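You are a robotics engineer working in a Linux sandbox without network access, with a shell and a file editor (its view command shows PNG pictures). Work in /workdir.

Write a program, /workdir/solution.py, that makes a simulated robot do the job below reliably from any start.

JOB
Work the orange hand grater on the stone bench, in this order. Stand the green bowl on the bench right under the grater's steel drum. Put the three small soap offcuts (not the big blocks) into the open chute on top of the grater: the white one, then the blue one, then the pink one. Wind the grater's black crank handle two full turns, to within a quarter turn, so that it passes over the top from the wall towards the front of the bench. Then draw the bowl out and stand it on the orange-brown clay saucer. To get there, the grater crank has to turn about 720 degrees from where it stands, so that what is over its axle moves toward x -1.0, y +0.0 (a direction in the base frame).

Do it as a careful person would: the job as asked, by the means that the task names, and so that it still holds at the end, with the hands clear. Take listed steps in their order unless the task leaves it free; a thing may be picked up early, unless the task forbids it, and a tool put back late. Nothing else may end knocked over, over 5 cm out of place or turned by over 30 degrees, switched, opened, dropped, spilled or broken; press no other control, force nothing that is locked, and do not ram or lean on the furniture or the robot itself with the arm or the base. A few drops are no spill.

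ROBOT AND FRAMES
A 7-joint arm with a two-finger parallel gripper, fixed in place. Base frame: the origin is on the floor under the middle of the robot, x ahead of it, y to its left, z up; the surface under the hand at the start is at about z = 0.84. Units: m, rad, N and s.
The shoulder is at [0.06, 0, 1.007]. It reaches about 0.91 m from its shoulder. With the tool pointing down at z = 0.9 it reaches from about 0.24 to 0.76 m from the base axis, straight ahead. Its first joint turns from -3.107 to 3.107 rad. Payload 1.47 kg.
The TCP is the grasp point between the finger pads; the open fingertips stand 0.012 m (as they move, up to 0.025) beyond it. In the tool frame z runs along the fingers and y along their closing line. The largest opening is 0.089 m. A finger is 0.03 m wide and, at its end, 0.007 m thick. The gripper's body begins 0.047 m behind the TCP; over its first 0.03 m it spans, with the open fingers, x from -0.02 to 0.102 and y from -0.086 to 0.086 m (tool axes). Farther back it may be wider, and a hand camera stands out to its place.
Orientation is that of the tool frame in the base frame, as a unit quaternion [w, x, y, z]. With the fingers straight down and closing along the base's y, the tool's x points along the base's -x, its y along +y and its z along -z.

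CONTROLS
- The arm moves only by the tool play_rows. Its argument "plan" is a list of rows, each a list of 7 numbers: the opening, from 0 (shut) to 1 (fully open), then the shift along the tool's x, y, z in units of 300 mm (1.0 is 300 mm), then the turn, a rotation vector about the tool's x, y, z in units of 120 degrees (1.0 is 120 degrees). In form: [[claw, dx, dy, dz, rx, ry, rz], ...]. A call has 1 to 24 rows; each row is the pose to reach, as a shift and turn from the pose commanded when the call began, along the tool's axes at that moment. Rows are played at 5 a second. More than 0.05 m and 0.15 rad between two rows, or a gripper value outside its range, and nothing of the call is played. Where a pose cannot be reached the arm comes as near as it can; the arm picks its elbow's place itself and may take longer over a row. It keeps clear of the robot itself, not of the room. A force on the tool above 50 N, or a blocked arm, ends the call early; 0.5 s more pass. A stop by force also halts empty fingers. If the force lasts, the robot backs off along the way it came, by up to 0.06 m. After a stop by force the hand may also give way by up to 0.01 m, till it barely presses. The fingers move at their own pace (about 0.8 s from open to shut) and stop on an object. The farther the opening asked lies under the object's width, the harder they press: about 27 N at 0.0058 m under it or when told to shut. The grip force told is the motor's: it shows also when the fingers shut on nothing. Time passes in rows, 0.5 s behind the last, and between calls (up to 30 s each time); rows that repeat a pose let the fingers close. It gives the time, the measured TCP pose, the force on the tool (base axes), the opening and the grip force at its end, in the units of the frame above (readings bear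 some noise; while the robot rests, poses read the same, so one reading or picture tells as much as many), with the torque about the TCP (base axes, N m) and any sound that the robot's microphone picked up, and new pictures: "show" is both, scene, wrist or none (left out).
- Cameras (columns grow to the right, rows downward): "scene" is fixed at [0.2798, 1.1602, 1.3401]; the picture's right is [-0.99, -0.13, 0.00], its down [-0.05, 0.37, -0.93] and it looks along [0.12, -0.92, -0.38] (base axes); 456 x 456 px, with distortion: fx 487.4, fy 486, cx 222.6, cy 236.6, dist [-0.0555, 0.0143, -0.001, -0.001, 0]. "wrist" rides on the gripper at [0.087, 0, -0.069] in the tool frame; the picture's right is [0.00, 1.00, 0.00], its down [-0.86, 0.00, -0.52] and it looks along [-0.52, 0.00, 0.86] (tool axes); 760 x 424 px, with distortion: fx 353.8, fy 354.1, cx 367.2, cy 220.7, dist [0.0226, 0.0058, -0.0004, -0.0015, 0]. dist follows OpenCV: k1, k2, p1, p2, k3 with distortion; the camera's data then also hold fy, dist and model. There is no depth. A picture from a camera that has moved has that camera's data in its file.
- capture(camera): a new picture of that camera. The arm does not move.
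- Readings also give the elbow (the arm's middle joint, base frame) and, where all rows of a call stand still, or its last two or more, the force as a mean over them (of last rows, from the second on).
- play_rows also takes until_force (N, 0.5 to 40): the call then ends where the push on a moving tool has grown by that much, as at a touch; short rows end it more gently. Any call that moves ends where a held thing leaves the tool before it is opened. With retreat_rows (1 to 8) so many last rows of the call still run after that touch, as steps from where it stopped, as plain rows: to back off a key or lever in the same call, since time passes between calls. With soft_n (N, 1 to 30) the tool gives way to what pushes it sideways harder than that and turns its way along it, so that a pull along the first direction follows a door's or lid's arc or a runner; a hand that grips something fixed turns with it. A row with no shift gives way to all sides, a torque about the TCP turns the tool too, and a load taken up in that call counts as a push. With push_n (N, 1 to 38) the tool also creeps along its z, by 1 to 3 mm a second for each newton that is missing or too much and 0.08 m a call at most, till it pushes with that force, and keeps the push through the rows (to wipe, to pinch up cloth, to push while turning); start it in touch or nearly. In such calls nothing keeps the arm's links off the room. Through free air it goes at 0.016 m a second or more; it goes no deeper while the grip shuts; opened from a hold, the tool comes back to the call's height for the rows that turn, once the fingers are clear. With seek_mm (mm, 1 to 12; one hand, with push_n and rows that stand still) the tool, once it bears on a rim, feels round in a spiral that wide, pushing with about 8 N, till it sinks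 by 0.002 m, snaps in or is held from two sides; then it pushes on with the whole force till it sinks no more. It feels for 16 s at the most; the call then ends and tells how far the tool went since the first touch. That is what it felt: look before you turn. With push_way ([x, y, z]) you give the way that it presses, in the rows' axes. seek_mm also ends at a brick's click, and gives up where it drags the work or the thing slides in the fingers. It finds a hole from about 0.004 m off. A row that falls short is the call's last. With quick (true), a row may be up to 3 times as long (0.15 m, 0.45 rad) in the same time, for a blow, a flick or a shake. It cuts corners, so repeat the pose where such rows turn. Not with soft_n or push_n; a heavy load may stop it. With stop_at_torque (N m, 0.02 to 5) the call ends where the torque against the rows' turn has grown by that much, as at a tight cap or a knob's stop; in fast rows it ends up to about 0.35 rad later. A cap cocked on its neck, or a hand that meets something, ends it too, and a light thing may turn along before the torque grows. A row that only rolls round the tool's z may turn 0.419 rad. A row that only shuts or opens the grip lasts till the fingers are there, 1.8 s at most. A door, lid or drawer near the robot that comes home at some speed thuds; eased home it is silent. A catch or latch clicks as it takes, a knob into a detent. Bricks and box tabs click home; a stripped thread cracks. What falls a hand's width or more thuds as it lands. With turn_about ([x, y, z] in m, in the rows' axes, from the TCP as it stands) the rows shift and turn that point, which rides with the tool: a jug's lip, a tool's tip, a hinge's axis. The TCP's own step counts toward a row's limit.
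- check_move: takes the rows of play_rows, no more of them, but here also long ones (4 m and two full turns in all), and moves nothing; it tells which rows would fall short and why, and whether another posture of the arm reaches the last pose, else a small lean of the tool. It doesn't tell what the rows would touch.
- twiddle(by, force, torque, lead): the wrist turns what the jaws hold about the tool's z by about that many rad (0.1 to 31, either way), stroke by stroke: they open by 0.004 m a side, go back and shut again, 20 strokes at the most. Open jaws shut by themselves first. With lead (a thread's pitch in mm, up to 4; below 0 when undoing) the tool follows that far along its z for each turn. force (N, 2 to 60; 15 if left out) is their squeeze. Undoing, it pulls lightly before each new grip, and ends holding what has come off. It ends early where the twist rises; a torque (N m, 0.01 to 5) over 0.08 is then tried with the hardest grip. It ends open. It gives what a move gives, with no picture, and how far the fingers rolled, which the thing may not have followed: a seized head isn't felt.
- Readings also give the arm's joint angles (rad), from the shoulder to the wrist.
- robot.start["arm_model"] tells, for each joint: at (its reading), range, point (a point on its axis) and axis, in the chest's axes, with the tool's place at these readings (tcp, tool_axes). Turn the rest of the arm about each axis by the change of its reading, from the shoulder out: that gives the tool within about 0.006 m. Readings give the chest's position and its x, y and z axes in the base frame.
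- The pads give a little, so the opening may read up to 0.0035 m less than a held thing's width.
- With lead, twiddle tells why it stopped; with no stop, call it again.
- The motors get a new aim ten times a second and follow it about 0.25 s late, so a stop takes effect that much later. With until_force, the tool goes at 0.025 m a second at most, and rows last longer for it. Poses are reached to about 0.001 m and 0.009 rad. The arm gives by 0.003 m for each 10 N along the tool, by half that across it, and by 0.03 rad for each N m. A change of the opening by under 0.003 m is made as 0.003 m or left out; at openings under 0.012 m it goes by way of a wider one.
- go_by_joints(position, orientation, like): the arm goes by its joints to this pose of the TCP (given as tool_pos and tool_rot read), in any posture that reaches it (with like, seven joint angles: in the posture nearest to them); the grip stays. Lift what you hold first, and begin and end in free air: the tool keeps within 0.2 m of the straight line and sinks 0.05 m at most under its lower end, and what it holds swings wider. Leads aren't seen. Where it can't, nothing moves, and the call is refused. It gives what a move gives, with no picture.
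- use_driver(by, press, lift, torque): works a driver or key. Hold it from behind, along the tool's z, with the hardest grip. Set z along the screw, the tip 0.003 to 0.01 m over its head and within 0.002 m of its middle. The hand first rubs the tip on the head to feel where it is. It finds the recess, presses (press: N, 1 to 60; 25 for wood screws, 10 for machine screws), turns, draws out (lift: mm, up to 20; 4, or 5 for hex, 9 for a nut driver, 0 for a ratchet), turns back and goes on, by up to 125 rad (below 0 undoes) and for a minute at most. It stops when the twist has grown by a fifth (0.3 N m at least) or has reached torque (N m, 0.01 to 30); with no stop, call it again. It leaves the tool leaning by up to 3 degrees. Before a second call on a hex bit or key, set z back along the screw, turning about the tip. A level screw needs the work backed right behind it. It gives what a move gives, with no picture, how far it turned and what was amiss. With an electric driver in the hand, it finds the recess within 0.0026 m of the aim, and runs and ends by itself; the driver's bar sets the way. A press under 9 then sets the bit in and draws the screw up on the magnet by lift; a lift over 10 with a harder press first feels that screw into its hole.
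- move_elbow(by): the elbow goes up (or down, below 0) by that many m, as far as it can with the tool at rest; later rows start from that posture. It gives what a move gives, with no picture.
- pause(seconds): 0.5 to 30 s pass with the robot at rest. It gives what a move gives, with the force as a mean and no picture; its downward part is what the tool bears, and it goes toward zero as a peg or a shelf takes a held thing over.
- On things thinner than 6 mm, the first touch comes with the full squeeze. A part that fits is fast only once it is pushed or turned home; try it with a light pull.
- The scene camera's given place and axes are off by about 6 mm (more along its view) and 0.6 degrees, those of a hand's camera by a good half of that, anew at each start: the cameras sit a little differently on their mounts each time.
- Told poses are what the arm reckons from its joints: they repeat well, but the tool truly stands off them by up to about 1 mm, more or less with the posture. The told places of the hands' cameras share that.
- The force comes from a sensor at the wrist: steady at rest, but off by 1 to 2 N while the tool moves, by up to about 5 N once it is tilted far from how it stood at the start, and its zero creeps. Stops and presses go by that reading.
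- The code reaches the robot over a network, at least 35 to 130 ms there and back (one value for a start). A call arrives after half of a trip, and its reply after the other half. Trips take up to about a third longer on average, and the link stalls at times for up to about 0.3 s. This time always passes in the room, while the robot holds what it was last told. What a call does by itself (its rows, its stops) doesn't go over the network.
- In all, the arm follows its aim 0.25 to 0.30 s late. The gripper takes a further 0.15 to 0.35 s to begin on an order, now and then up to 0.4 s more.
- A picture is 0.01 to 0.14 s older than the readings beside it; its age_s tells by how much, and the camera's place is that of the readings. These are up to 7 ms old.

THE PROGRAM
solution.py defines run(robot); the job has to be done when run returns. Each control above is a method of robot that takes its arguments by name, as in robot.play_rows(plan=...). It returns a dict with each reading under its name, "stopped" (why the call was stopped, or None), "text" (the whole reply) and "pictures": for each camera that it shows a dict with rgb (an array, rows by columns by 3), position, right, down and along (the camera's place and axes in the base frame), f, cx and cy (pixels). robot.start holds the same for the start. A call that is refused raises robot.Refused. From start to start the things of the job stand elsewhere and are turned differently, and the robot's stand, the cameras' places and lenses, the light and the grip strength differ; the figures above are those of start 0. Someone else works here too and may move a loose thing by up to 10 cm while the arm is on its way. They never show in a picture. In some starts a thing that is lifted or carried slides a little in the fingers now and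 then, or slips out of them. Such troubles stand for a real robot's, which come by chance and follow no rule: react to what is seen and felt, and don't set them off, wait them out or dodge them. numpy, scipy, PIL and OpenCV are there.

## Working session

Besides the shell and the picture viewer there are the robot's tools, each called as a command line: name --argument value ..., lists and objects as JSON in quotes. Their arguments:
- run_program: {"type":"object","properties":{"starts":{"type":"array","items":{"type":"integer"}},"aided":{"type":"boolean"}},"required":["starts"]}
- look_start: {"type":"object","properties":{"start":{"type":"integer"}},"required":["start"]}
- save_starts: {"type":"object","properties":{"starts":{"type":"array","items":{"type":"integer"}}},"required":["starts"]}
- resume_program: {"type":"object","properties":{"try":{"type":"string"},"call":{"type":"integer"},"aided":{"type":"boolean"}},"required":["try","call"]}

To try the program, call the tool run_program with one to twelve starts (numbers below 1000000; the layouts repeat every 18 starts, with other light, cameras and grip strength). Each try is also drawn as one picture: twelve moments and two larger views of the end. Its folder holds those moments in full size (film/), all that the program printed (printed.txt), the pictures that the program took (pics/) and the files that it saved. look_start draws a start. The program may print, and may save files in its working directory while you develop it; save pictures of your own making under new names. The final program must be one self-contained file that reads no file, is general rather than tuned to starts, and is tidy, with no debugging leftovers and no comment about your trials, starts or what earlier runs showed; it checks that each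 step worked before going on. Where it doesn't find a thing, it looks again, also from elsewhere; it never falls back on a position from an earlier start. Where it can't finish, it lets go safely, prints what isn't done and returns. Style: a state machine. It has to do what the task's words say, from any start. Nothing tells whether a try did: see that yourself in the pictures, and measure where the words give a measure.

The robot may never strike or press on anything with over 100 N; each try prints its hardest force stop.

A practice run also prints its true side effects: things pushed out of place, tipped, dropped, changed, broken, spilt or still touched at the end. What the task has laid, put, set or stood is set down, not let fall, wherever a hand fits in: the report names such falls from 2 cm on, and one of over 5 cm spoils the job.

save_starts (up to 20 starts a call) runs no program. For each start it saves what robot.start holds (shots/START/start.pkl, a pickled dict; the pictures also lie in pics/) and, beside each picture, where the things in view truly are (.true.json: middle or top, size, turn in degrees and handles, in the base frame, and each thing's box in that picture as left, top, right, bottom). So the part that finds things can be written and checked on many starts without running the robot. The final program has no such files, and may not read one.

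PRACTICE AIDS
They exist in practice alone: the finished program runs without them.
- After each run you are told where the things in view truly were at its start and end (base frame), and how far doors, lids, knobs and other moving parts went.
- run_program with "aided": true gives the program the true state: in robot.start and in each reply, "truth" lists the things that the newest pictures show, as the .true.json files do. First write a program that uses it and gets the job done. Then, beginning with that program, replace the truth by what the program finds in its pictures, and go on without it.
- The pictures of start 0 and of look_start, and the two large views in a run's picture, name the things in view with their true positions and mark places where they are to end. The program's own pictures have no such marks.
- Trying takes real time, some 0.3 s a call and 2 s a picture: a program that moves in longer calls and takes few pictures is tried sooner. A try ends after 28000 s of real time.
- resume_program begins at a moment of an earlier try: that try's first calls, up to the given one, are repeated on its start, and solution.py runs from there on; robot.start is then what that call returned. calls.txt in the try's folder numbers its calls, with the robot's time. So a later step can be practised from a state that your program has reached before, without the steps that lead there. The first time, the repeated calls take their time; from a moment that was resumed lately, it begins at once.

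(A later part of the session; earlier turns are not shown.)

run_program --starts '[5006,5007,5008,5009,5011,5018]' --aided false

```text
start 5006: the program ran to its end; ended at 607 s after 320 calls; force stops 0; side effects: none; picture: runs/038_start5006/film.png
truly, at the start (base frame, m): grating bowl middle [0.307, 0.161, 0.87], turned -11.0 degrees; grater bowl spot top [0.596, 0.17, 0.84], turned 90.0 degrees; soap offcut middle [0.433, 0.489, 0.848], turned 19.0 degrees; soap offcut middle [0.342, -0.031, 0.849], turned 101.0 degrees; soap offcut middle [0.463, -0.094, 0.851], turned -102.0 degrees; grater crank middle [0.63, 0.162, 1.04], turned to -0.0 degrees (shut 0.0, open 360.0); drip dish middle [0.329, 0.359, 0.847], turned -54.0 degrees; doser gate lever middle [0.609, -0.115, 1.092], turned to -0.0 degrees (shut 0.0, open 60.0); doser lever middle [0.693, -0.232, 1.203], turned to -0.0 degrees (shut 0.0, open 46.0); powder pot middle [0.316, -0.14, 0.88], turned 90.0 degrees
truly, at the end (base frame, m): grating bowl middle [0.324, 0.359, 0.874], turned 15.0 degrees; grater bowl spot top [0.596, 0.17, 0.84], turned 90.0 degrees; soap offcut middle [0.616, 0.171, 1.104], turned -180.0 degrees; grater crank middle [0.63, 0.162, 1.04], turned to 719.6 degrees (shut 0.0, open 360.0); drip dish middle [0.329, 0.359, 0.847], turned -54.0 degrees; doser gate lever middle [0.609, -0.115, 1.092], turned to -0.0 degrees (shut 0.0, open 60.0)
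truly, parts that move: grater crank turns from 0 (shut) to 360 (open) degrees: -0 at the start, -0.1 to 719.6 on the way, 719.6 at the end; doser gate lever turns from 0 (shut) to 60 (open) degrees: -0 at the start, -0 to -0 on the way, -0 at the end; doser lever turns from 0 (shut) to 46 (open) degrees: -0 at the start, -0 to -0 on the way, -0 at the end; soap press lever turns from 0 (shut) to 82 (open) degrees: -0 at the start, -0 to -0 on the way, -0 at the end; melter valve turns from 0 (shut) to 90 (open) degrees: 0 at the start, 0 to 0 on the way, 0 at the end; right soap bench drawer slides from 0 (shut) to 321 (open) mm: 0 at the start, 0 to 0 on the way, 0 at the end
feed: stopped in row 7: the held thing left the tool; the commanded pose is now the measured one
feed: stopped in row 5: the held thing left the tool; the commanded pose is now the measured one
feed: stopped in row 6: the held thing left the tool; the commanded pose is now the measured one
The job is done.

start 5007: the program ran to its end; ended at 469 s after 241 calls; force stops 0; side effects: none; picture: runs/038_start5007/film.png
truly, at the start (base frame, m): grating bowl middle [0.441, 0.101, 0.87], turned 134.0 degrees; grater bowl spot top [0.506, -0.266, 0.84], turned 45.0 degrees; soap offcut middle [0.6, 0.07, 0.848], turned 150.0 degrees; grater chute top [0.528, -0.287, 1.089], turned 45.0 degrees; soap offcut middle [0.288, -0.226, 0.849], turned -64.0 degrees; soap offcut middle [0.378, -0.002, 0.851], turned 142.0 degrees; grater crank middle [0.525, -0.296, 1.04], turned to -0.0 degrees (shut 0.0, open 360.0); drip dish middle [0.669, 0.201, 0.847], turned -151.0 degrees
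truly, at the end (base frame, m): grating bowl middle [0.667, 0.201, 0.874], turned 179.0 degrees; grater bowl spot top [0.506, -0.266, 0.84], turned 45.0 degrees; soap offcut middle [0.496, -0.304, 1.096], turned -45.0 degrees; soap offcut middle [0.52, -0.279, 1.098], turned 135.0 degrees; grater crank middle [0.525, -0.296, 1.04], turned to 719.3 degrees (shut 0.0, open 360.0); drip dish middle [0.669, 0.201, 0.847], turned -151.0 degrees; doser gate lever middle [0.314, -0.476, 1.092], turned to -0.0 degrees (shut 0.0, open 60.0)
truly, parts that move: grater crank turns from 0 (shut) to 360 (open) degrees: -0 at the start, -0.1 to 719.3 on the way, 719.3 at the end; doser gate lever turns from 0 (shut) to 60 (open) degrees: -0 at the start, -0 to -0 on the way, -0 at the end; doser lever turns from 0 (shut) to 46 (open) degrees: -0 at the start, -0 to -0 on the way, -0 at the end; soap press lever turns from 0 (shut) to 82 (open) degrees: -0 at the start, -0 to -0 on the way, -0 at the end; melter valve turns from 0 (shut) to 90 (open) degrees: 0 at the start, 0 to 0 on the way, 0 at the end; right soap bench drawer slides from 0 (shut) to 321 (open) mm: 0 at the start, 0 to 0 on the way, 0 at the end; middle soap bench drawer slides from 0 (shut) to 321 (open) mm: 0 at the start, 0 to 0 on the way, 0 at the end
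place_bowl: the fingers didn't close on the bowl as they should
The job is done.

start 5008: the program ran to its end; ended at 517 s after 258 calls; force stops 0; side effects: none; picture: runs/038_start5008/film.png
truly, at the start (base frame, m): grating bowl middle [0.418, -0.3, 0.87], turned -16.0 degrees; grater bowl spot top [0.27, -0.596, 0.84], turned 0.0 degrees; soap offcut middle [0.372, -0.549, 0.848], turned -53.0 degrees; grater chute top [0.27, -0.626, 1.089], turned 0.0 degrees; soap offcut middle [0.218, -0.411, 0.849], turned 174.0 degrees; soap offcut middle [-0.005, -0.466, 0.851], turned 153.0 degrees; grater crank middle [0.262, -0.63, 1.04], turned to -0.0 degrees (shut 0.0, open 360.0); drip dish middle [0.659, -0.309, 0.847], turned -153.0 degrees; doser gate lever middle [-0.015, -0.609, 1.092], turned to -0.0 degrees (shut 0.0, open 60.0); doser lever middle [-0.132, -0.693, 1.203], turned to -0.0 degrees (shut 0.0, open 46.0); powder pot middle [-0.04, -0.316, 0.88], turned 0.0 degrees
truly, at the end (base frame, m): grating bowl middle [0.658, -0.307, 0.874], turned -17.0 degrees; grater bowl spot top [0.27, -0.596, 0.84], turned 0.0 degrees; soap offcut middle [0.235, -0.615, 1.096], turned 90.0 degrees; soap offcut middle [0.269, -0.615, 1.097], turned 90.0 degrees; grater crank middle [0.262, -0.63, 1.04], turned to 718.6 degrees (shut 0.0, open 360.0); drip dish middle [0.659, -0.309, 0.847], turned -153.0 degrees; doser gate lever middle [-0.015, -0.609, 1.092], turned to -0.0 degrees (shut 0.0, open 60.0); powder pot middle [-0.04, -0.316, 0.88], turned 0.0 degrees
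truly, parts that move: grater crank turns from 0 (shut) to 360 (open) degrees: -0 at the start, -0 to 718.6 on the way, 718.6 at the end; doser gate lever turns from 0 (shut) to 60 (open) degrees: -0 at the start, -0 to -0 on the way, -0 at the end; doser lever turns from 0 (shut) to 46 (open) degrees: -0 at the start, -0 to -0 on the way, -0 at the end; soap press lever turns from 0 (shut) to 82 (open) degrees: -0 at the start, -0 to -0 on the way, -0 at the end; melter valve turns from 0 (shut) to 90 (open) degrees: 0 at the start, 0 to 0 on the way, 0 at the end; right soap bench drawer slides from 0 (shut) to 321 (open) mm: 0 at the start, 0 to 0 on the way, 0 at the end; middle soap bench drawer slides from 0 (shut) to 321 (open) mm: 0 at the start, 0 to 0 on the way, 0 at the end
feed: the fingers didn't close on the pink offcut as they should
The job is done.

start 5009: the program ran to its end; ended at 556 s after 279 calls; force stops 0; side effects: none; picture: runs/038_start5009/film.png
truly, at the start (base frame, m): grating bowl middle [0.439, -0.067, 0.87], turned 24.0 degrees; grater bowl spot top [0.577, -0.337, 0.84], turned 45.0 degrees; soap offcut middle [0.514, -0.262, 0.848], turned 74.0 degrees; grater chute top [0.598, -0.358, 1.089], turned 45.0 degrees; soap offcut middle [0.207, -0.269, 0.849], turned 160.0 degrees; soap offcut middle [0.359, -0.344, 0.851], turned -3.0 degrees; grater crank middle [0.596, -0.367, 1.04], turned to -0.0 degrees (shut 0.0, open 360.0); drip dish middle [0.632, 0.093, 0.847], turned 130.0 degrees; doser gate lever middle [0.384, -0.547, 1.092], turned to -0.0 degrees (shut 0.0, open 60.0)
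truly, at the end (base frame, m): grating bowl middle [0.636, 0.097, 0.874], turned 26.0 degrees; grater bowl spot top [0.577, -0.337, 0.84], turned 45.0 degrees; grater crank middle [0.596, -0.367, 1.04], turned to 719.5 degrees (shut 0.0, open 360.0); drip dish middle [0.632, 0.093, 0.847], turned 130.0 degrees; doser gate lever middle [0.384, -0.547, 1.092], turned to -0.0 degrees (shut 0.0, open 60.0)
truly, parts that move: grater crank turns from 0 (shut) to 360 (open) degrees: -0 at the start, -0 to 719.5 on the way, 719.5 at the end; doser gate lever turns from 0 (shut) to 60 (open) degrees: -0 at the start, -0 to -0 on the way, -0 at the end; doser lever turns from 0 (shut) to 46 (open) degrees: -0 at the start, -0 to -0 on the way, -0 at the end; soap press lever turns from 0 (shut) to 82 (open) degrees: -0 at the start, -0 to -0 on the way, -0 at the end; melter valve turns from 0 (shut) to 90 (open) degrees: 0 at the start, 0 to 0 on the way, 0 at the end; right soap bench drawer slides from 0 (shut) to 321 (open) mm: 0 at the start, 0 to 0 on the way, 0 at the end; middle soap bench drawer slides from 0 (shut) to 321 (open) mm: 0 at the start, 0 to 0 on the way, 0 at the end
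make_room: the fingers didn't close on the white offcut as they should
feed: stopped in row 7: the held thing left the tool; the commanded pose is now the measured one
The job is done.

start 5011: the program ran to its end; ended at 444 s after 225 calls; force stops 0; side effects: none; picture: runs/038_start5011/film.png
truly, at the start (base frame, m): grating bowl middle [0.429, -0.146, 0.87], turned 78.0 degrees; grater bowl spot top [0.542, -0.301, 0.84], turned 45.0 degrees; soap offcut middle [0.607, -0.084, 0.848], turned -52.0 degrees; grater chute top [0.563, -0.323, 1.089], turned 45.0 degrees; soap offcut middle [0.266, -0.314, 0.849], turned 153.0 degrees; soap offcut middle [0.308, -0.067, 0.851], turned 128.0 degrees; grater crank middle [0.56, -0.331, 1.04], turned to -0.0 degrees (shut 0.0, open 360.0); drip dish middle [0.533, 0.027, 0.847], turned -138.0 degrees
truly, at the end (base frame, m): grating bowl middle [0.531, 0.029, 0.874], turned 79.0 degrees; grater bowl spot top [0.542, -0.301, 0.84], turned 45.0 degrees; soap offcut middle [0.555, -0.315, 1.098], turned 135.0 degrees; grater crank middle [0.56, -0.331, 1.04], turned to 718.5 degrees (shut 0.0, open 360.0); drip dish middle [0.533, 0.027, 0.847], turned -138.0 degrees; doser gate lever middle [0.349, -0.512, 1.092], turned to -0.0 degrees (shut 0.0, open 60.0)
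truly, parts that move: grater crank turns from 0 (shut) to 360 (open) degrees: -0 at the start, -0 to 718.5 on the way, 718.5 at the end; doser gate lever turns from 0 (shut) to 60 (open) degrees: -0 at the start, -0 to -0 on the way, -0 at the end; doser lever turns from 0 (shut) to 46 (open) degrees: -0 at the start, -0 to -0 on the way, -0 at the end; soap press lever turns from 0 (shut) to 82 (open) degrees: -0 at the start, -0 to -0 on the way, -0 at the end; melter valve turns from 0 (shut) to 90 (open) degrees: 0 at the start, 0 to 0 on the way, 0 at the end; right soap bench drawer slides from 0 (shut) to 321 (open) mm: 0 at the start, 0 to 0 on the way, 0 at the end
The job is done.

start 5018: the program ran to its end; ended at 448 s after 224 calls; force stops 0; side effects: none; picture: runs/038_start5018/film.png
truly, at the start (base frame, m): grating bowl middle [0.354, 0.231, 0.87], turned -121.0 degrees; grater bowl spot top [0.646, 0.17, 0.84], turned 90.0 degrees; soap offcut middle [0.518, 0.294, 0.848], turned -143.0 degrees; grater chute top [0.676, 0.17, 1.089], turned 90.0 degrees; soap offcut middle [0.451, 0.0, 0.849], turned -130.0 degrees; soap offcut middle [0.482, 0.102, 0.851], turned 173.0 degrees; grater crank middle [0.68, 0.162, 1.04], turned to -0.0 degrees (shut 0.0, open 360.0); drip dish middle [0.404, 0.554, 0.847], turned -35.0 degrees
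truly, at the end (base frame, m): grating bowl middle [0.401, 0.554, 0.874], turned -119.0 degrees; grater bowl spot top [0.646, 0.17, 0.84], turned 90.0 degrees; soap offcut middle [0.665, 0.136, 1.096], turned -180.0 degrees; soap offcut middle [0.665, 0.171, 1.097], turned -180.0 degrees; grater crank middle [0.68, 0.162, 1.04], turned to 721.2 degrees (shut 0.0, open 360.0); drip dish middle [0.404, 0.554, 0.847], turned -35.0 degrees; doser gate lever middle [0.659, -0.115, 1.092], turned to -0.0 degrees (shut 0.0, open 60.0)
truly, parts that move: grater crank turns from 0 (shut) to 360 (open) degrees: -0 at the start, -0 to 721.2 on the way, 721.2 at the end; doser gate lever turns from 0 (shut) to 60 (open) degrees: -0 at the start, -0 to -0 on the way, -0 at the end; doser lever turns from 0 (shut) to 46 (open) degrees: -0 at the start, -0 to -0 on the way, -0 at the end; soap press lever turns from 0 (shut) to 82 (open) degrees: -0 at the start, -0 to -0 on the way, -0 at the end; melter valve turns from 0 (shut) to 90 (open) degrees: 0 at the start, 0 to 0 on the way, 0 at the end; right soap bench drawer slides from 0 (shut) to 321 (open) mm: 0 at the start, 0 to 0 on the way, 0 at the end
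The job is done.
```

```bash
cd /workdir && cat dev/t_chute.py && python dev/t_chute.py runs/038_start{5006,5007,5008,5009,5011,5018}
```

```text
"""The last picture of the chute from above, for each run."""
exec(open('/workdir/dev/runlib.py').read())
from PIL import Image, ImageDraw
ims=[]
for rd in sys.argv[1:]:
    s=int(rd.split('start')[-1]); T=start_truth(s%18); G=Place(T['G'][:3],T['G'][3]); best=None
    for f in sorted(glob.glob(f'{rd}/pics/*_wrist.png'),key=lambda f:int(os.path.basename(f).split('_')[0])):
        j=json.load(open(f[:-3]+'json')); p=G.to_local(j['position'])
        if abs(p[0])<0.12 and abs(p[1])<0.13 and p[2]>0.4: best=f
    c=load(best); v=View(c,np.ones(3,np.float32)); x,y=v.project(G.to_base([(0,-0.02,0.26)]))[0]
    im=Image.open(best).convert('RGB').crop((int(x-130),int(y-90),int(x+130),int(y+90))); ImageDraw.Draw(im).text((3,3),f'{s} {os.path.basename(best)[:3]}',fill='yellow'); ims.append(np.array(im))
while len(ims)%4: ims.append(ims[0]*0)
Image.fromarray(np.vstack([np.hstack(ims[i:i+4]) for i in range(0,len(ims),4)])).save('/tmp/show.png')
```

View /tmp/show.png

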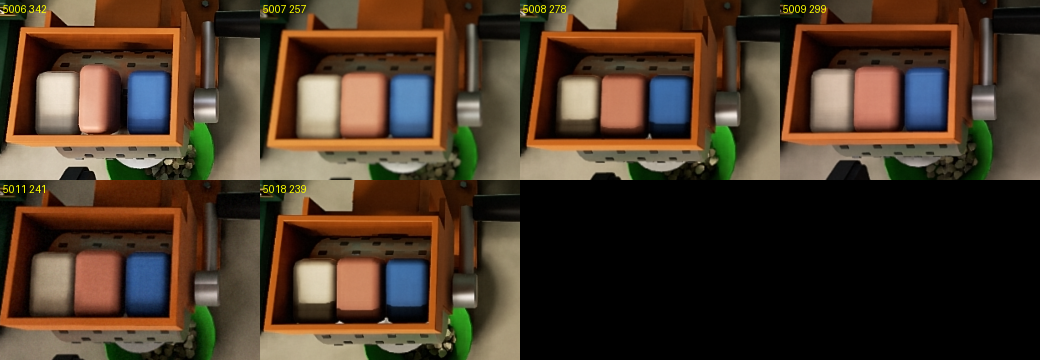

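run_program --starts '[5020,5013,5019,5021,5004,5016]' --aided false

```text
start 5020: the program ran to its end; ended at 457 s after 228 calls; force stops 0; side effects: none; picture: runs/039_start5020/film.png
truly, at the start (base frame, m): grating bowl middle [0.367, 0.336, 0.87], turned -163.0 degrees; grater bowl spot top [0.596, 0.22, 0.84], turned 90.0 degrees; soap offcut middle [0.515, 0.302, 0.848], turned 5.0 degrees; soap offcut middle [0.324, 0.169, 0.849], turned -171.0 degrees; soap offcut middle [0.397, 0.15, 0.851], turned -107.0 degrees; grater crank middle [0.63, 0.212, 1.04], turned to -0.0 degrees (shut 0.0, open 360.0); drip dish middle [0.314, 0.636, 0.847], turned 119.0 degrees
truly, at the end (base frame, m): grating bowl middle [0.309, 0.637, 0.874], turned -163.0 degrees; grater bowl spot top [0.596, 0.22, 0.84], turned 90.0 degrees; soap offcut middle [0.615, 0.185, 1.096], turned -180.0 degrees; soap offcut middle [0.615, 0.221, 1.098], turned -180.0 degrees; grater crank middle [0.63, 0.212, 1.04], turned to 717.7 degrees (shut 0.0, open 360.0); drip dish middle [0.314, 0.636, 0.847], turned 119.0 degrees; doser gate lever middle [0.609, -0.065, 1.092], turned to -0.0 degrees (shut 0.0, open 60.0); powder pot middle [0.316, -0.09, 0.88], turned 90.0 degrees
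truly, parts that move: grater crank turns from 0 (shut) to 360 (open) degrees: -0 at the start, -0.1 to 717.7 on the way, 717.7 at the end; doser gate lever turns from 0 (shut) to 60 (open) degrees: -0 at the start, -0 to -0 on the way, -0 at the end; doser lever turns from 0 (shut) to 46 (open) degrees: -0 at the start, -0 to -0 on the way, -0 at the end; soap press lever turns from 0 (shut) to 82 (open) degrees: -0 at the start, -0 to -0 on the way, -0 at the end; melter valve turns from 0 (shut) to 90 (open) degrees: 0 at the start, 0 to 0 on the way, 0 at the end; right soap bench drawer slides from 0 (shut) to 321 (open) mm: 0 at the start, 0 to 0 on the way, 0 at the end; middle soap bench drawer slides from 0 (shut) to 321 (open) mm: 0 at the start, 0 to 0 on the way, 0 at the end
The job is done.

start 5013: the program ran to its end; ended at 507 s after 248 calls; force stops 0; side effects: none; picture: runs/039_start5013/film.png
truly, at the start (base frame, m): grating bowl middle [0.54, 0.098, 0.87], turned 138.0 degrees; grater bowl spot top [0.577, -0.266, 0.84], turned 45.0 degrees; soap offcut middle [0.654, -0.005, 0.848], turned -82.0 degrees; grater chute top [0.598, -0.287, 1.089], turned 45.0 degrees; soap offcut middle [0.297, -0.088, 0.849], turned 68.0 degrees; soap offcut middle [0.65, -0.265, 0.851], turned -103.0 degrees; grater crank middle [0.596, -0.296, 1.04], turned to -0.0 degrees (shut 0.0, open 360.0); drip dish middle [0.722, 0.235, 0.847], turned -125.0 degrees
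truly, at the end (base frame, m): grating bowl middle [0.718, 0.239, 0.874], turned 139.0 degrees; grater bowl spot top [0.577, -0.266, 0.84], turned 45.0 degrees; soap offcut middle [0.566, -0.304, 1.096], turned 135.0 degrees; soap offcut middle [0.59, -0.28, 1.098], turned -45.0 degrees; grater crank middle [0.596, -0.296, 1.04], turned to 719.5 degrees (shut 0.0, open 360.0); drip dish middle [0.722, 0.235, 0.847], turned -125.0 degrees; doser gate lever middle [0.384, -0.476, 1.092], turned to -0.0 degrees (shut 0.0, open 60.0)
truly, parts that move: grater crank turns from 0 (shut) to 360 (open) degrees: -0 at the start, -0 to 719.5 on the way, 719.5 at the end; doser gate lever turns from 0 (shut) to 60 (open) degrees: -0 at the start, -0 to -0 on the way, -0 at the end; doser lever turns from 0 (shut) to 46 (open) degrees: -0 at the start, -0 to -0 on the way, -0 at the end; soap press lever turns from 0 (shut) to 82 (open) degrees: -0 at the start, -0 to -0 on the way, -0 at the end; melter valve turns from 0 (shut) to 90 (open) degrees: 0 at the start, 0 to 0 on the way, 0 at the end; right soap bench drawer slides from 0 (shut) to 321 (open) mm: 0 at the start, 0 to 0 on the way, 0 at the end; middle soap bench drawer slides from 0 (shut) to 321 (open) mm: 0 at the start, 0 to 0 on the way, 0 at the end
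The job is done.

start 5019: the program ran to its end; ended at 715 s after 339 calls; force stops 0; side effects: none; picture: runs/039_start5019/film.png
truly, at the start (base frame, m): grating bowl middle [0.414, 0.203, 0.87], turned 139.0 degrees; grater bowl spot top [0.646, 0.27, 0.84], turned 90.0 degrees; soap offcut middle [0.49, 0.559, 0.848], turned -135.0 degrees; grater chute top [0.676, 0.27, 1.089], turned 90.0 degrees; soap offcut middle [0.447, 0.016, 0.849], turned -9.0 degrees; soap offcut middle [0.63, -0.122, 0.851], turned -155.0 degrees; grater crank middle [0.68, 0.262, 1.04], turned to -0.0 degrees (shut 0.0, open 360.0); drip dish middle [0.39, 0.42, 0.847], turned -73.0 degrees; doser gate lever middle [0.659, -0.015, 1.092], turned to -0.0 degrees (shut 0.0, open 60.0); powder pot middle [0.366, -0.04, 0.88], turned 90.0 degrees; doser lever middle [0.743, -0.132, 1.203], turned to -0.0 degrees (shut 0.0, open 46.0)
truly, at the end (base frame, m): grating bowl middle [0.386, 0.421, 0.874], turned 142.0 degrees; grater bowl spot top [0.646, 0.27, 0.84], turned 90.0 degrees; grater chute top [0.676, 0.27, 1.089], turned 90.0 degrees; grater crank middle [0.68, 0.262, 1.04], turned to 719.4 degrees (shut 0.0, open 360.0); drip dish middle [0.39, 0.42, 0.847], turned -73.0 degrees; doser gate lever middle [0.659, -0.015, 1.092], turned to -0.0 degrees (shut 0.0, open 60.0); powder pot middle [0.366, -0.04, 0.88], turned 90.0 degrees
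truly, parts that move: grater crank turns from 0 (shut) to 360 (open) degrees: -0 at the start, -0 to 719.4 on the way, 719.4 at the end; doser gate lever turns from 0 (shut) to 60 (open) degrees: -0 at the start, -0 to -0 on the way, -0 at the end; doser lever turns from 0 (shut) to 46 (open) degrees: -0 at the start, -0 to -0 on the way, -0 at the end; soap press lever turns from 0 (shut) to 82 (open) degrees: -0 at the start, -0 to -0 on the way, -0 at the end; right soap bench drawer slides from 0 (shut) to 321 (open) mm: 0 at the start, 0 to 0 on the way, 0 at the end; middle soap bench drawer slides from 0 (shut) to 321 (open) mm: 0 at the start, 0 to 0 on the way, 0 at the end; clay filter tap turns from 0 (shut) to 90 (open) degrees: 0 at the start, 0 to 0 on the way, 0 at the end
make_room: the white offcut slipped out of the fingers
feed: stopped in row 4: the held thing left the tool; the commanded pose is now the measured one
feed: stopped in row 6: the held thing left the tool; the commanded pose is now the measured one
The job is done.

start 5021: the program ran to its end; ended at 542 s after 266 calls; force stops 0; side effects: none; picture: runs/039_start5021/film.png
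truly, at the start (base frame, m): grating bowl middle [0.264, -0.115, 0.87], turned -41.0 degrees; grater bowl spot top [0.506, -0.266, 0.84], turned 45.0 degrees; soap offcut middle [0.711, -0.168, 0.848], turned 114.0 degrees; grater chute top [0.527, -0.287, 1.089], turned 45.0 degrees; soap offcut middle [0.167, -0.347, 0.849], turned -103.0 degrees; soap offcut middle [0.161, -0.441, 0.851], turned -51.0 degrees; grater crank middle [0.525, -0.296, 1.04], turned to -0.0 degrees (shut 0.0, open 360.0); drip dish middle [0.473, 0.029, 0.847], turned 29.0 degrees
truly, at the end (base frame, m): grating bowl middle [0.471, 0.032, 0.874], turned 19.0 degrees; grater bowl spot top [0.506, -0.266, 0.84], turned 45.0 degrees; soap offcut middle [0.495, -0.304, 1.096], turned -45.0 degrees; soap offcut middle [0.52, -0.279, 1.097], turned -45.0 degrees; grater crank middle [0.525, -0.296, 1.04], turned to 719.2 degrees (shut 0.0, open 360.0); drip dish middle [0.473, 0.029, 0.847], turned 29.0 degrees; doser gate lever middle [0.314, -0.476, 1.092], turned to -0.0 degrees (shut 0.0, open 60.0)
truly, parts that move: grater crank turns from 0 (shut) to 360 (open) degrees: -0 at the start, -0 to 719.2 on the way, 719.2 at the end; doser gate lever turns from 0 (shut) to 60 (open) degrees: -0 at the start, -0 to -0 on the way, -0 at the end; doser lever turns from 0 (shut) to 46 (open) degrees: -0 at the start, -0 to -0 on the way, -0 at the end; soap press lever turns from 0 (shut) to 82 (open) degrees: -0 at the start, -0 to -0 on the way, -0 at the end; melter valve turns from 0 (shut) to 90 (open) degrees: 0 at the start, 0 to 0 on the way, 0 at the end; clay filter tap turns from 0 (shut) to 90 (open) degrees: 0 at the start, 0 to 0 on the way, 0 at the end; right soap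 bench drawer slides from 0 (shut) to 321 (open) mm: 0 at the start, 0 to 0 on the way, 0 at the end
feed: the fingers didn't close on the white offcut as they should
The job is done.

start 5004: the program ran to its end; ended at 474 s after 241 calls; force stops 0; side effects: none; picture: runs/039_start5004/film.png
truly, at the start (base frame, m): grating bowl middle [0.352, 0.266, 0.87], turned -150.0 degrees; grater bowl spot top [0.596, 0.17, 0.84], turned 90.0 degrees; soap offcut middle [0.518, 0.536, 0.848], turned 177.0 degrees; soap offcut middle [0.315, -0.026, 0.849], turned -140.0 degrees; soap offcut middle [0.578, -0.052, 0.851], turned -5.0 degrees; grater crank middle [0.63, 0.162, 1.04], turned to -0.0 degrees (shut 0.0, open 360.0); drip dish middle [0.363, 0.538, 0.847], turned 167.0 degrees; doser gate lever middle [0.609, -0.115, 1.092], turned to -0.0 degrees (shut 0.0, open 60.0); doser lever middle [0.693, -0.232, 1.203], turned to -0.0 degrees (shut 0.0, open 46.0); powder pot middle [0.316, -0.14, 0.88], turned 90.0 degrees
truly, at the end (base frame, m): grating bowl middle [0.358, 0.538, 0.874], turned -144.0 degrees; grater bowl spot top [0.596, 0.17, 0.84], turned 90.0 degrees; soap offcut middle [0.615, 0.136, 1.096], turned -180.0 degrees; soap offcut middle [0.615, 0.171, 1.097], turned -180.0 degrees; grater crank middle [0.63, 0.162, 1.04], turned to 719.5 degrees (shut 0.0, open 360.0); drip dish middle [0.363, 0.538, 0.847], turned 167.0 degrees; doser gate lever middle [0.609, -0.115, 1.092], turned to -0.0 degrees (shut 0.0, open 60.0)
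truly, parts that move: grater crank turns from 0 (shut) to 360 (open) degrees: -0 at the start, -0 to 719.5 on the way, 719.5 at the end; doser gate lever turns from 0 (shut) to 60 (open) degrees: -0 at the start, -0 to -0 on the way, -0 at the end; doser lever turns from 0 (shut) to 46 (open) degrees: -0 at the start, -0 to -0 on the way, -0 at the end; soap press lever turns from 0 (shut) to 82 (open) degrees: -0 at the start, -0 to -0 on the way, -0 at the end; melter valve turns from 0 (shut) to 90 (open) degrees: 0 at the start, 0 to 0 on the way, 0 at the end; right soap bench drawer slides from 0 (shut) to 321 (open) mm: 0 at the start, 0 to 0 on the way, 0 at the end; melter lid turns from 0 (shut) to 92 (open) degrees: -0 at the start, -0 to -0 on the way, -0 at the end
The job is done.

start 5016: the program ran to its end; ended at 527 s after 261 calls; force stops 0; side effects: none; picture: runs/039_start5016/film.png
truly, at the start (base frame, m): grating bowl middle [0.362, 0.157, 0.87], turned -65.0 degrees; grater bowl spot top [0.646, 0.22, 0.84], turned 90.0 degrees; soap offcut middle [0.555, 0.105, 0.848], turned 88.0 degrees; grater chute top [0.676, 0.22, 1.089], turned 90.0 degrees; soap offcut middle [0.318, 0.016, 0.849], turned 123.0 degrees; soap offcut middle [0.567, 0.208, 0.851], turned -70.0 degrees; grater crank middle [0.68, 0.212, 1.04], turned to -0.0 degrees (shut 0.0, open 360.0); drip dish middle [0.428, 0.408, 0.847], turned -84.0 degrees
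truly, at the end (base frame, m): grating bowl middle [0.424, 0.406, 0.874], turned -51.0 degrees; grater bowl spot top [0.646, 0.22, 0.84], turned 90.0 degrees; soap offcut middle [0.665, 0.185, 1.096], turned 0.0 degrees; soap offcut middle [0.665, 0.22, 1.098], turned 0.0 degrees; grater crank middle [0.68, 0.212, 1.04], turned to 718.2 degrees (shut 0.0, open 360.0); drip dish middle [0.428, 0.408, 0.847], turned -84.0 degrees; doser gate lever middle [0.659, -0.065, 1.092], turned to -0.0 degrees (shut 0.0, open 60.0); powder pot middle [0.366, -0.09, 0.88], turned 90.0 degrees
truly, parts that move: grater crank turns from 0 (shut) to 360 (open) degrees: -0 at the start, -0 to 718.2 on the way, 718.2 at the end; doser gate lever turns from 0 (shut) to 60 (open) degrees: -0 at the start, -0 to -0 on the way, -0 at the end; doser lever turns from 0 (shut) to 46 (open) degrees: -0 at the start, -0 to -0 on the way, -0 at the end; soap press lever turns from 0 (shut) to 82 (open) degrees: -0 at the start, -0 to -0 on the way, -0 at the end; melter valve turns from 0 (shut) to 90 (open) degrees: 0 at the start, 0 to 0 on the way, 0 at the end; right soap bench drawer slides from 0 (shut) to 321 (open) mm: 0 at the start, 0 to 0 on the way, 0 at the end
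feed: stopped in row 7: the held thing left the tool; the commanded pose is now the measured one
The job is done.
```

```bash
cd /workdir && cat src/*.py | cmp - solution.py && cmp solution.py runs/039_start5016/solution.py && echo "solution.py = final build = the one tried" && python dev/t_chute.py runs/039_start{5020,5013,5019,5021,5004,5016}
```

```text
solution.py = final build = the one tried
```

View /tmp/show.png

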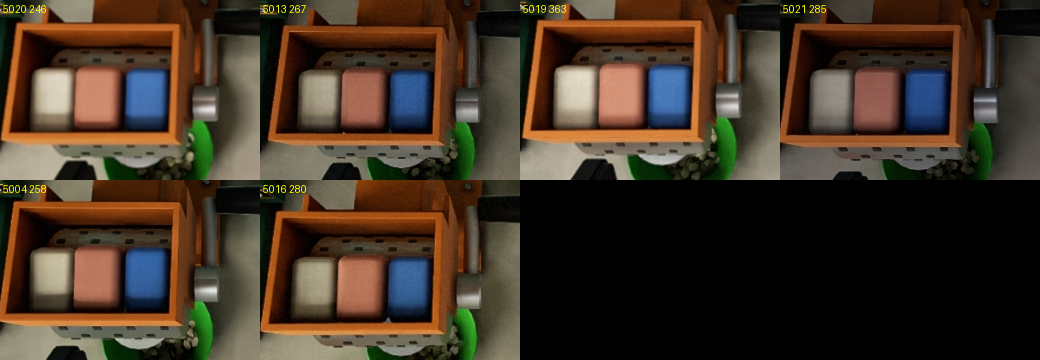

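View /workdir/runs/039_start5019/film.png

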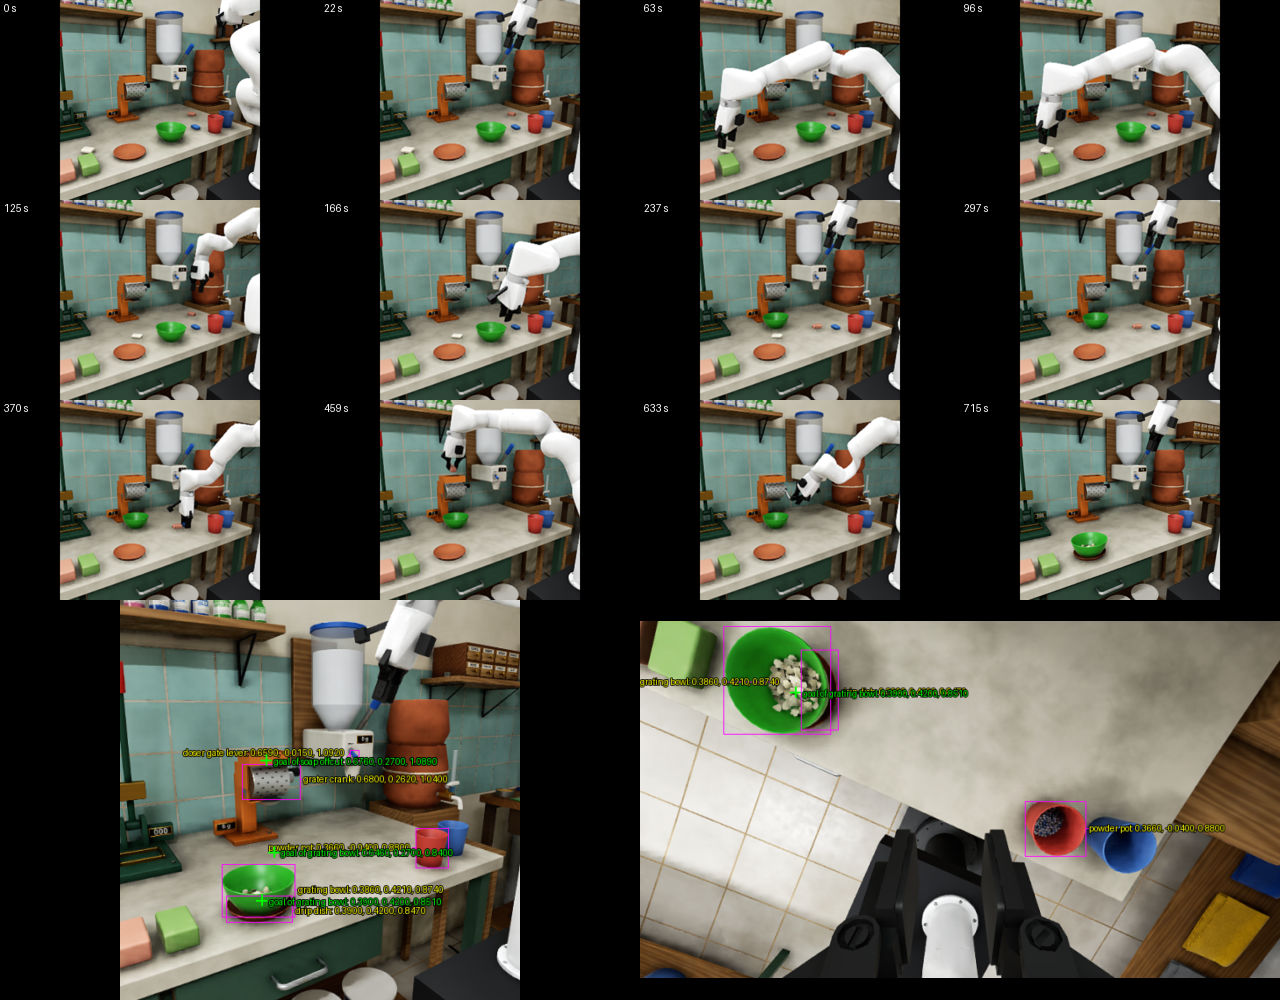

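```bash
cd /workdir && grep -nE "open\(|pickle|truth|import os|import sys|sleep|TODO|debug|start [0-9]|try [0-9]" solution.py; grep -n "print(" solution.py; grep -nE "^\s*#" solution.py; python - <<'EOF'
import ast,re
s=open('/workdir/solution.py').read(); t=ast.parse(s)
names=[n.name for n in ast.walk(t) if isinstance(n,(ast.FunctionDef,ast.ClassDef))]
names+=[x.id for n in t.body if isinstance(n,ast.Assign) for tg in n.targets for x in ast.walk(tg) if isinstance(x,ast.Name)]
names+=[a.asname or a.name for n in t.body if isinstance(n,(ast.Import,ast.ImportFrom)) for a in n.names]
print('unused:',[n for n in set(names) if len(re.findall(r'\b'+n+r'\b',s))<2])
EOF
```

```text
1417:                print(f"{state.__name__}: {trouble}")
1419:        print("Not done: " + "; ".join(self.to_do) if self.to_do else "The job is done.")
30:# The grater, in its own frame.
41:# Keep-out boxes (u, u, v, v, h, h) of the grater and the other fittings of its bench.
117:# Each thing's colour and shape; tall ones come first because they hide the others.
222:# ---------------------------------------------------------------------------- planning
480:# ---------------------------------------------------------------------------- moving
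583:# ---------------------------------------------------------------------------- seeing
585:# Hue and half its range in degrees; least and most saturation.
996:# ---------------------------------------------------------------------------- handling
1086:    # Getting about
1122:        # A wrist that is bent backwards gets up only with the fingers pointing ahead, and then
1123:        # has to be swung over in stages.
1142:    # Looking
1204:    # Choosing a grasp
1259:    # Taking and leaving
1383:# ---------------------------------------------------------------------------- the job
1570:        # The way in leads from a side, so that an offcut that slips misses the bowl.
1587:        # The offcut goes in tilted, near end first. Between two others it can come down only
1588:        # until the fingers' corners are just over these.
unused: []
```

run_program --starts '[5005,5010,5012,5014,5015,5017]' --aided false

```text
start 5005: the program ran to its end; ended at 567 s after 278 calls; force stops 0; side effects: none; picture: runs/040_start5005/film.png
truly, at the start (base frame, m): grating bowl middle [0.327, 0.214, 0.87], turned -33.0 degrees; grater bowl spot top [0.596, 0.22, 0.84], turned 90.0 degrees; soap offcut middle [0.567, 0.533, 0.848], turned 96.0 degrees; grater chute top [0.626, 0.22, 1.089], turned 90.0 degrees; soap offcut middle [0.394, -0.105, 0.849], turned -3.0 degrees; soap offcut middle [0.438, -0.175, 0.851], turned -12.0 degrees; grater crank middle [0.63, 0.212, 1.04], turned to -0.0 degrees (shut 0.0, open 360.0); drip dish middle [0.353, 0.418, 0.847], turned -153.0 degrees; doser gate lever middle [0.609, -0.065, 1.092], turned to -0.0 degrees (shut 0.0, open 60.0)
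truly, at the end (base frame, m): grating bowl middle [0.348, 0.418, 0.874], turned -33.0 degrees; grater bowl spot top [0.596, 0.22, 0.84], turned 90.0 degrees; soap offcut middle [0.615, 0.185, 1.096], turned 0.0 degrees; soap offcut middle [0.615, 0.221, 1.098], turned -180.0 degrees; grater crank middle [0.63, 0.212, 1.04], turned to 718.0 degrees (shut 0.0, open 360.0); drip dish middle [0.353, 0.418, 0.847], turned -153.0 degrees; doser gate lever middle [0.609, -0.065, 1.092], turned to -0.0 degrees (shut 0.0, open 60.0); powder pot middle [0.316, -0.09, 0.88], turned 90.0 degrees
truly, parts that move: grater crank turns from 0 (shut) to 360 (open) degrees: -0 at the start, -0 to 718 on the way, 718 at the end; doser gate lever turns from 0 (shut) to 60 (open) degrees: -0 at the start, -0 to -0 on the way, -0 at the end; doser lever turns from 0 (shut) to 46 (open) degrees: -0 at the start, -0 to -0 on the way, -0 at the end; soap press lever turns from 0 (shut) to 82 (open) degrees: -0 at the start, -0 to -0 on the way, -0 at the end; melter valve turns from 0 (shut) to 90 (open) degrees: 0 at the start, 0 to 0 on the way, 0 at the end; right soap bench drawer slides from 0 (shut) to 321 (open) mm: 0 at the start, 0 to 0 on the way, 0 at the end; clay filter tap turns from 0 (shut) to 90 (open) degrees: 0 at the start, 0 to 0 on the way, 0 at the end
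feed: stopped in row 3: the held thing left the tool; the commanded pose is now the measured one
The job is done.

start 5010: the program ran to its end; ended at 504 s after 255 calls; force stops 0; side effects: none; picture: runs/040_start5010/film.png
truly, at the start (base frame, m): grating bowl middle [0.395, 0.379, 0.87], turned -157.0 degrees; grater bowl spot top [0.596, 0.27, 0.84], turned 90.0 degrees; soap offcut middle [0.572, 0.417, 0.848], turned 129.0 degrees; grater chute top [0.626, 0.27, 1.089], turned 90.0 degrees; soap offcut middle [0.352, 0.232, 0.849], turned 164.0 degrees; soap offcut middle [0.267, 0.266, 0.851], turned -109.0 degrees; grater crank middle [0.63, 0.262, 1.04], turned to -0.0 degrees (shut 0.0, open 360.0); drip dish middle [0.319, 0.603, 0.847], turned -25.0 degrees; doser gate lever middle [0.609, -0.015, 1.092], turned to -0.0 degrees (shut 0.0, open 60.0)
truly, at the end (base frame, m): grating bowl middle [0.316, 0.602, 0.874], turned -157.0 degrees; grater bowl spot top [0.596, 0.27, 0.84], turned 90.0 degrees; soap offcut middle [0.615, 0.236, 1.096], turned -180.0 degrees; soap offcut middle [0.615, 0.27, 1.097], turned -180.0 degrees; grater crank middle [0.63, 0.262, 1.04], turned to 720.3 degrees (shut 0.0, open 360.0); drip dish middle [0.319, 0.603, 0.847], turned -25.0 degrees; doser gate lever middle [0.609, -0.015, 1.092], turned to -0.0 degrees (shut 0.0, open 60.0); powder pot middle [0.316, -0.04, 0.88], turned 90.0 degrees; doser lever middle [0.693, -0.132, 1.203], turned to -0.0 degrees (shut 0.0, open 46.0)
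truly, parts that move: grater crank turns from 0 (shut) to 360 (open) degrees: -0 at the start, -0.1 to 720.3 on the way, 720.3 at the end; doser gate lever turns from 0 (shut) to 60 (open) degrees: -0 at the start, -0 to -0 on the way, -0 at the end; doser lever turns from 0 (shut) to 46 (open) degrees: -0 at the start, -0 to -0 on the way, -0 at the end; soap press lever turns from 0 (shut) to 82 (open) degrees: -0 at the start, -0 to -0 on the way, -0 at the end; right soap bench drawer slides from 0 (shut) to 321 (open) mm: 0 at the start, 0 to 0 on the way, 0 at the end; middle soap bench drawer slides from 0 (shut) to 321 (open) mm: 0 at the start, 0 to 0 on the way, 0 at the end
feed: the fingers didn't close on the pink offcut as they should
The job is done.

start 5012: the program ran to its end; ended at 483 s after 237 calls; force stops 0; side effects: none; picture: runs/040_start5012/film.png
truly, at the start (base frame, m): grating bowl middle [0.357, 0.21, 0.87], turned 106.0 degrees; grater bowl spot top [0.646, 0.17, 0.84], turned 90.0 degrees; soap offcut middle [0.579, 0.241, 0.848], turned 112.0 degrees; grater chute top [0.676, 0.17, 1.089], turned 90.0 degrees; soap offcut middle [0.387, 0.065, 0.849], turned -10.0 degrees; soap offcut middle [0.407, -0.045, 0.851], turned -103.0 degrees; grater crank middle [0.68, 0.162, 1.04], turned to -0.0 degrees (shut 0.0, open 360.0); drip dish middle [0.368, 0.435, 0.847], turned 127.0 degrees; doser gate lever middle [0.659, -0.115, 1.092], turned to -0.0 degrees (shut 0.0, open 60.0); powder pot middle [0.366, -0.14, 0.88], turned 90.0 degrees
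truly, at the end (base frame, m): grating bowl middle [0.366, 0.435, 0.874], turned 107.0 degrees; grater bowl spot top [0.646, 0.17, 0.84], turned 90.0 degrees; soap offcut middle [0.665, 0.135, 1.096], turned 0.0 degrees; soap offcut middle [0.665, 0.17, 1.097], turned -180.0 degrees; grater crank middle [0.68, 0.162, 1.04], turned to 719.5 degrees (shut 0.0, open 360.0); drip dish middle [0.368, 0.435, 0.847], turned 127.0 degrees; doser gate lever middle [0.659, -0.115, 1.092], turned to -0.0 degrees (shut 0.0, open 60.0)
truly, parts that move: grater crank turns from 0 (shut) to 360 (open) degrees: -0 at the start, -0.1 to 719.5 on the way, 719.5 at the end; doser gate lever turns from 0 (shut) to 60 (open) degrees: -0 at the start, -0 to -0 on the way, -0 at the end; doser lever turns from 0 (shut) to 46 (open) degrees: -0 at the start, -0 to -0 on the way, -0 at the end; soap press lever turns from 0 (shut) to 82 (open) degrees: -0 at the start, -0 to -0 on the way, -0 at the end; melter valve turns from 0 (shut) to 90 (open) degrees: 0 at the start, 0 to 0 on the way, 0 at the end; right soap bench drawer slides from 0 (shut) to 321 (open) mm: 0 at the start, 0 to 0 on the way, 0 at the end
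The job is done.

start 5014: the program ran to its end; ended at 540 s after 260 calls; force stops 0; side effects: none; picture: runs/040_start5014/film.png
truly, at the start (base frame, m): grating bowl middle [0.404, -0.05, 0.87], turned 136.0 degrees; grater bowl spot top [0.612, -0.231, 0.84], turned 45.0 degrees; soap offcut middle [0.559, -0.192, 0.848], turned -133.0 degrees; soap offcut middle [0.322, -0.149, 0.849], turned 87.0 degrees; soap offcut middle [0.413, -0.368, 0.851], turned 80.0 degrees; grater crank middle [0.631, -0.261, 1.04], turned to -0.0 degrees (shut 0.0, open 360.0); drip dish middle [0.544, 0.095, 0.847], turned 169.0 degrees; doser gate lever middle [0.42, -0.441, 1.092], turned to -0.0 degrees (shut 0.0, open 60.0); doser lever middle [0.396, -0.583, 1.203], turned to -0.0 degrees (shut 0.0, open 46.0); powder pot middle [0.195, -0.252, 0.88], turned 45.0 degrees; powder cup middle [0.131, -0.344, 0.88], turned 45.0 degrees
truly, at the end (base frame, m): grating bowl middle [0.542, 0.096, 0.874], turned 136.0 degrees; grater bowl spot top [0.612, -0.231, 0.84], turned 45.0 degrees; soap offcut middle [0.601, -0.269, 1.096], turned 135.0 degrees; soap offcut middle [0.626, -0.244, 1.097], turned -45.0 degrees; grater crank middle [0.631, -0.261, 1.04], turned to 718.7 degrees (shut 0.0, open 360.0); drip dish middle [0.544, 0.095, 0.847], turned 169.0 degrees; doser gate lever middle [0.42, -0.441, 1.092], turned to -0.0 degrees (shut 0.0, open 60.0); powder pot middle [0.195, -0.252, 0.88], turned 45.0 degrees
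truly, parts that move: grater crank turns from 0 (shut) to 360 (open) degrees: -0 at the start, -0 to 718.7 on the way, 718.7 at the end; doser gate lever turns from 0 (shut) to 60 (open) degrees: -0 at the start, -0 to -0 on the way, -0 at the end; doser lever turns from 0 (shut) to 46 (open) degrees: -0 at the start, -0 to -0 on the way, -0 at the end; soap press lever turns from 0 (shut) to 82 (open) degrees: -0 at the start, -0 to -0 on the way, -0 at the end; right soap bench drawer slides from 0 (shut) to 321 (open) mm: 0 at the start, 0 to 0 on the way, 0 at the end
place_bowl: the fingers didn't close on the bowl as they should
The job is done.

start 5015: the program ran to its end; ended at 486 s after 242 calls; force stops 0; side effects: none; picture: runs/040_start5015/film.png
truly, at the start (base frame, m): grating bowl middle [0.387, 0.189, 0.87], turned -175.0 degrees; grater bowl spot top [0.646, 0.17, 0.84], turned 90.0 degrees; soap offcut middle [0.512, 0.289, 0.848], turned -141.0 degrees; grater chute top [0.676, 0.17, 1.089], turned 90.0 degrees; soap offcut middle [0.333, 0.044, 0.849], turned 123.0 degrees; soap offcut middle [0.637, -0.115, 0.851], turned -130.0 degrees; grater crank middle [0.68, 0.162, 1.04], turned to -0.0 degrees (shut 0.0, open 360.0); drip dish middle [0.358, 0.47, 0.847], turned -175.0 degrees
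truly, at the end (base frame, m): grating bowl middle [0.354, 0.47, 0.874], turned -171.0 degrees; grater bowl spot top [0.646, 0.17, 0.84], turned 90.0 degrees; soap offcut middle [0.665, 0.169, 1.097], turned -180.0 degrees; grater crank middle [0.68, 0.162, 1.04], turned to 719.2 degrees (shut 0.0, open 360.0); drip dish middle [0.358, 0.47, 0.847], turned -175.0 degrees; doser gate lever middle [0.659, -0.115, 1.092], turned to -0.0 degrees (shut 0.0, open 60.0)
truly, parts that move: grater crank turns from 0 (shut) to 360 (open) degrees: -0 at the start, -0 to 719.2 on the way, 719.2 at the end; doser gate lever turns from 0 (shut) to 60 (open) degrees: -0 at the start, -0 to -0 on the way, -0 at the end; doser lever turns from 0 (shut) to 46 (open) degrees: -0 at the start, -0 to -0 on the way, -0 at the end; soap press lever turns from 0 (shut) to 82 (open) degrees: -0 at the start, -0 to -0 on the way, -0 at the end; melter valve turns from 0 (shut) to 90 (open) degrees: 0 at the start, 0 to 0 on the way, 0 at the end; right soap bench drawer slides from 0 (shut) to 321 (open) mm: 0 at the start, 0 to 0 on the way, 0 at the end; middle soap bench drawer slides from 0 (shut) to 321 (open) mm: 0 at the start, 0 to 0 on the way, 0 at the end
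The job is done.

start 5017: the program ran to its end; ended at 548 s after 263 calls; force stops 0; side effects: none; picture: runs/040_start5017/film.png
truly, at the start (base frame, m): grating bowl middle [0.376, 0.409, 0.87], turned 180.0 degrees; grater bowl spot top [0.646, 0.22, 0.84], turned 90.0 degrees; soap offcut middle [0.586, 0.171, 0.848], turned -112.0 degrees; grater chute top [0.676, 0.22, 1.089], turned 90.0 degrees; soap offcut middle [0.308, 0.041, 0.849], turned -3.0 degrees; soap offcut middle [0.517, 0.242, 0.851], turned -52.0 degrees; grater crank middle [0.68, 0.212, 1.04], turned to -0.0 degrees (shut 0.0, open 360.0); drip dish middle [0.534, 0.44, 0.847], turned 90.0 degrees
truly, at the end (base frame, m): grating bowl middle [0.529, 0.44, 0.874], turned -178.0 degrees; grater bowl spot top [0.646, 0.22, 0.84], turned 90.0 degrees; grater crank middle [0.68, 0.212, 1.04], turned to 718.1 degrees (shut 0.0, open 360.0); drip dish middle [0.534, 0.44, 0.847], turned 90.0 degrees; doser gate lever middle [0.659, -0.065, 1.092], turned to -0.0 degrees (shut 0.0, open 60.0); powder pot middle [0.366, -0.09, 0.88], turned 90.0 degrees
truly, parts that move: grater crank turns from 0 (shut) to 360 (open) degrees: -0 at the start, -0.1 to 718.1 on the way, 718.1 at the end; doser gate lever turns from 0 (shut) to 60 (open) degrees: -0 at the start, -0 to -0 on the way, -0 at the end; doser lever turns from 0 (shut) to 46 (open) degrees: -0 at the start, -0 to -0 on the way, -0 at the end; soap press lever turns from 0 (shut) to 82 (open) degrees: -0 at the start, -0 to -0 on the way, -0 at the end; melter valve turns from 0 (shut) to 90 (open) degrees: 0 at the start, 0 to 0 on the way, 0 at the end; right soap bench drawer slides from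 0 (shut) to 321 (open) mm: 0 at the start, 0 to 0 on the way, 0 at the end; middle soap bench drawer slides from 0 (shut) to 321 (open) mm: 0 at the start, 0 to 0 on the way, 0 at the end
place_bowl: the fingers didn't close on the bowl as they should
The job is done.
```

```bash
cd /workdir && for d in runs/038_* runs/039_* runs/040_*; do cmp -s solution.py $d/solution.py || echo "DIFFERS $d"; done; echo "slips: $(cat runs/0{38,39,40}_*/printed.txt | grep -cE 'left the tool|slipped') in $(grep -lE 'left the tool|slipped' runs/0{38,39,40}_*/printed.txt | wc -l) tries"; echo "missed grips: $(cat runs/0{38,39,40}_*/printed.txt | grep -c "didn't close") in $(grep -l "didn't close" runs/0{38,39,40}_*/printed.txt | wc -l) tries"; cat runs/0{38,39,40}_*/printed.txt | sed 's/row [0-9]*/row N/' | sort | uniq -c; python dev/t_chute.py runs/040_start{5005,5010,5012,5014,5015,5017}
```

```text
slips: 9 in 5 tries
missed grips: 7 in 7 tries
     18 The job is done.
      8 feed: stopped in row N: the held thing left the tool; the commanded pose is now the measured one
      2 feed: the fingers didn't close on the pink offcut as they should
      1 feed: the fingers didn't close on the white offcut as they should
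      1 make_room: the fingers didn't close on the white offcut as they should
      1 make_room: the white offcut slipped out of the fingers
      3 place_bowl: the fingers didn't close on the bowl as they should
```

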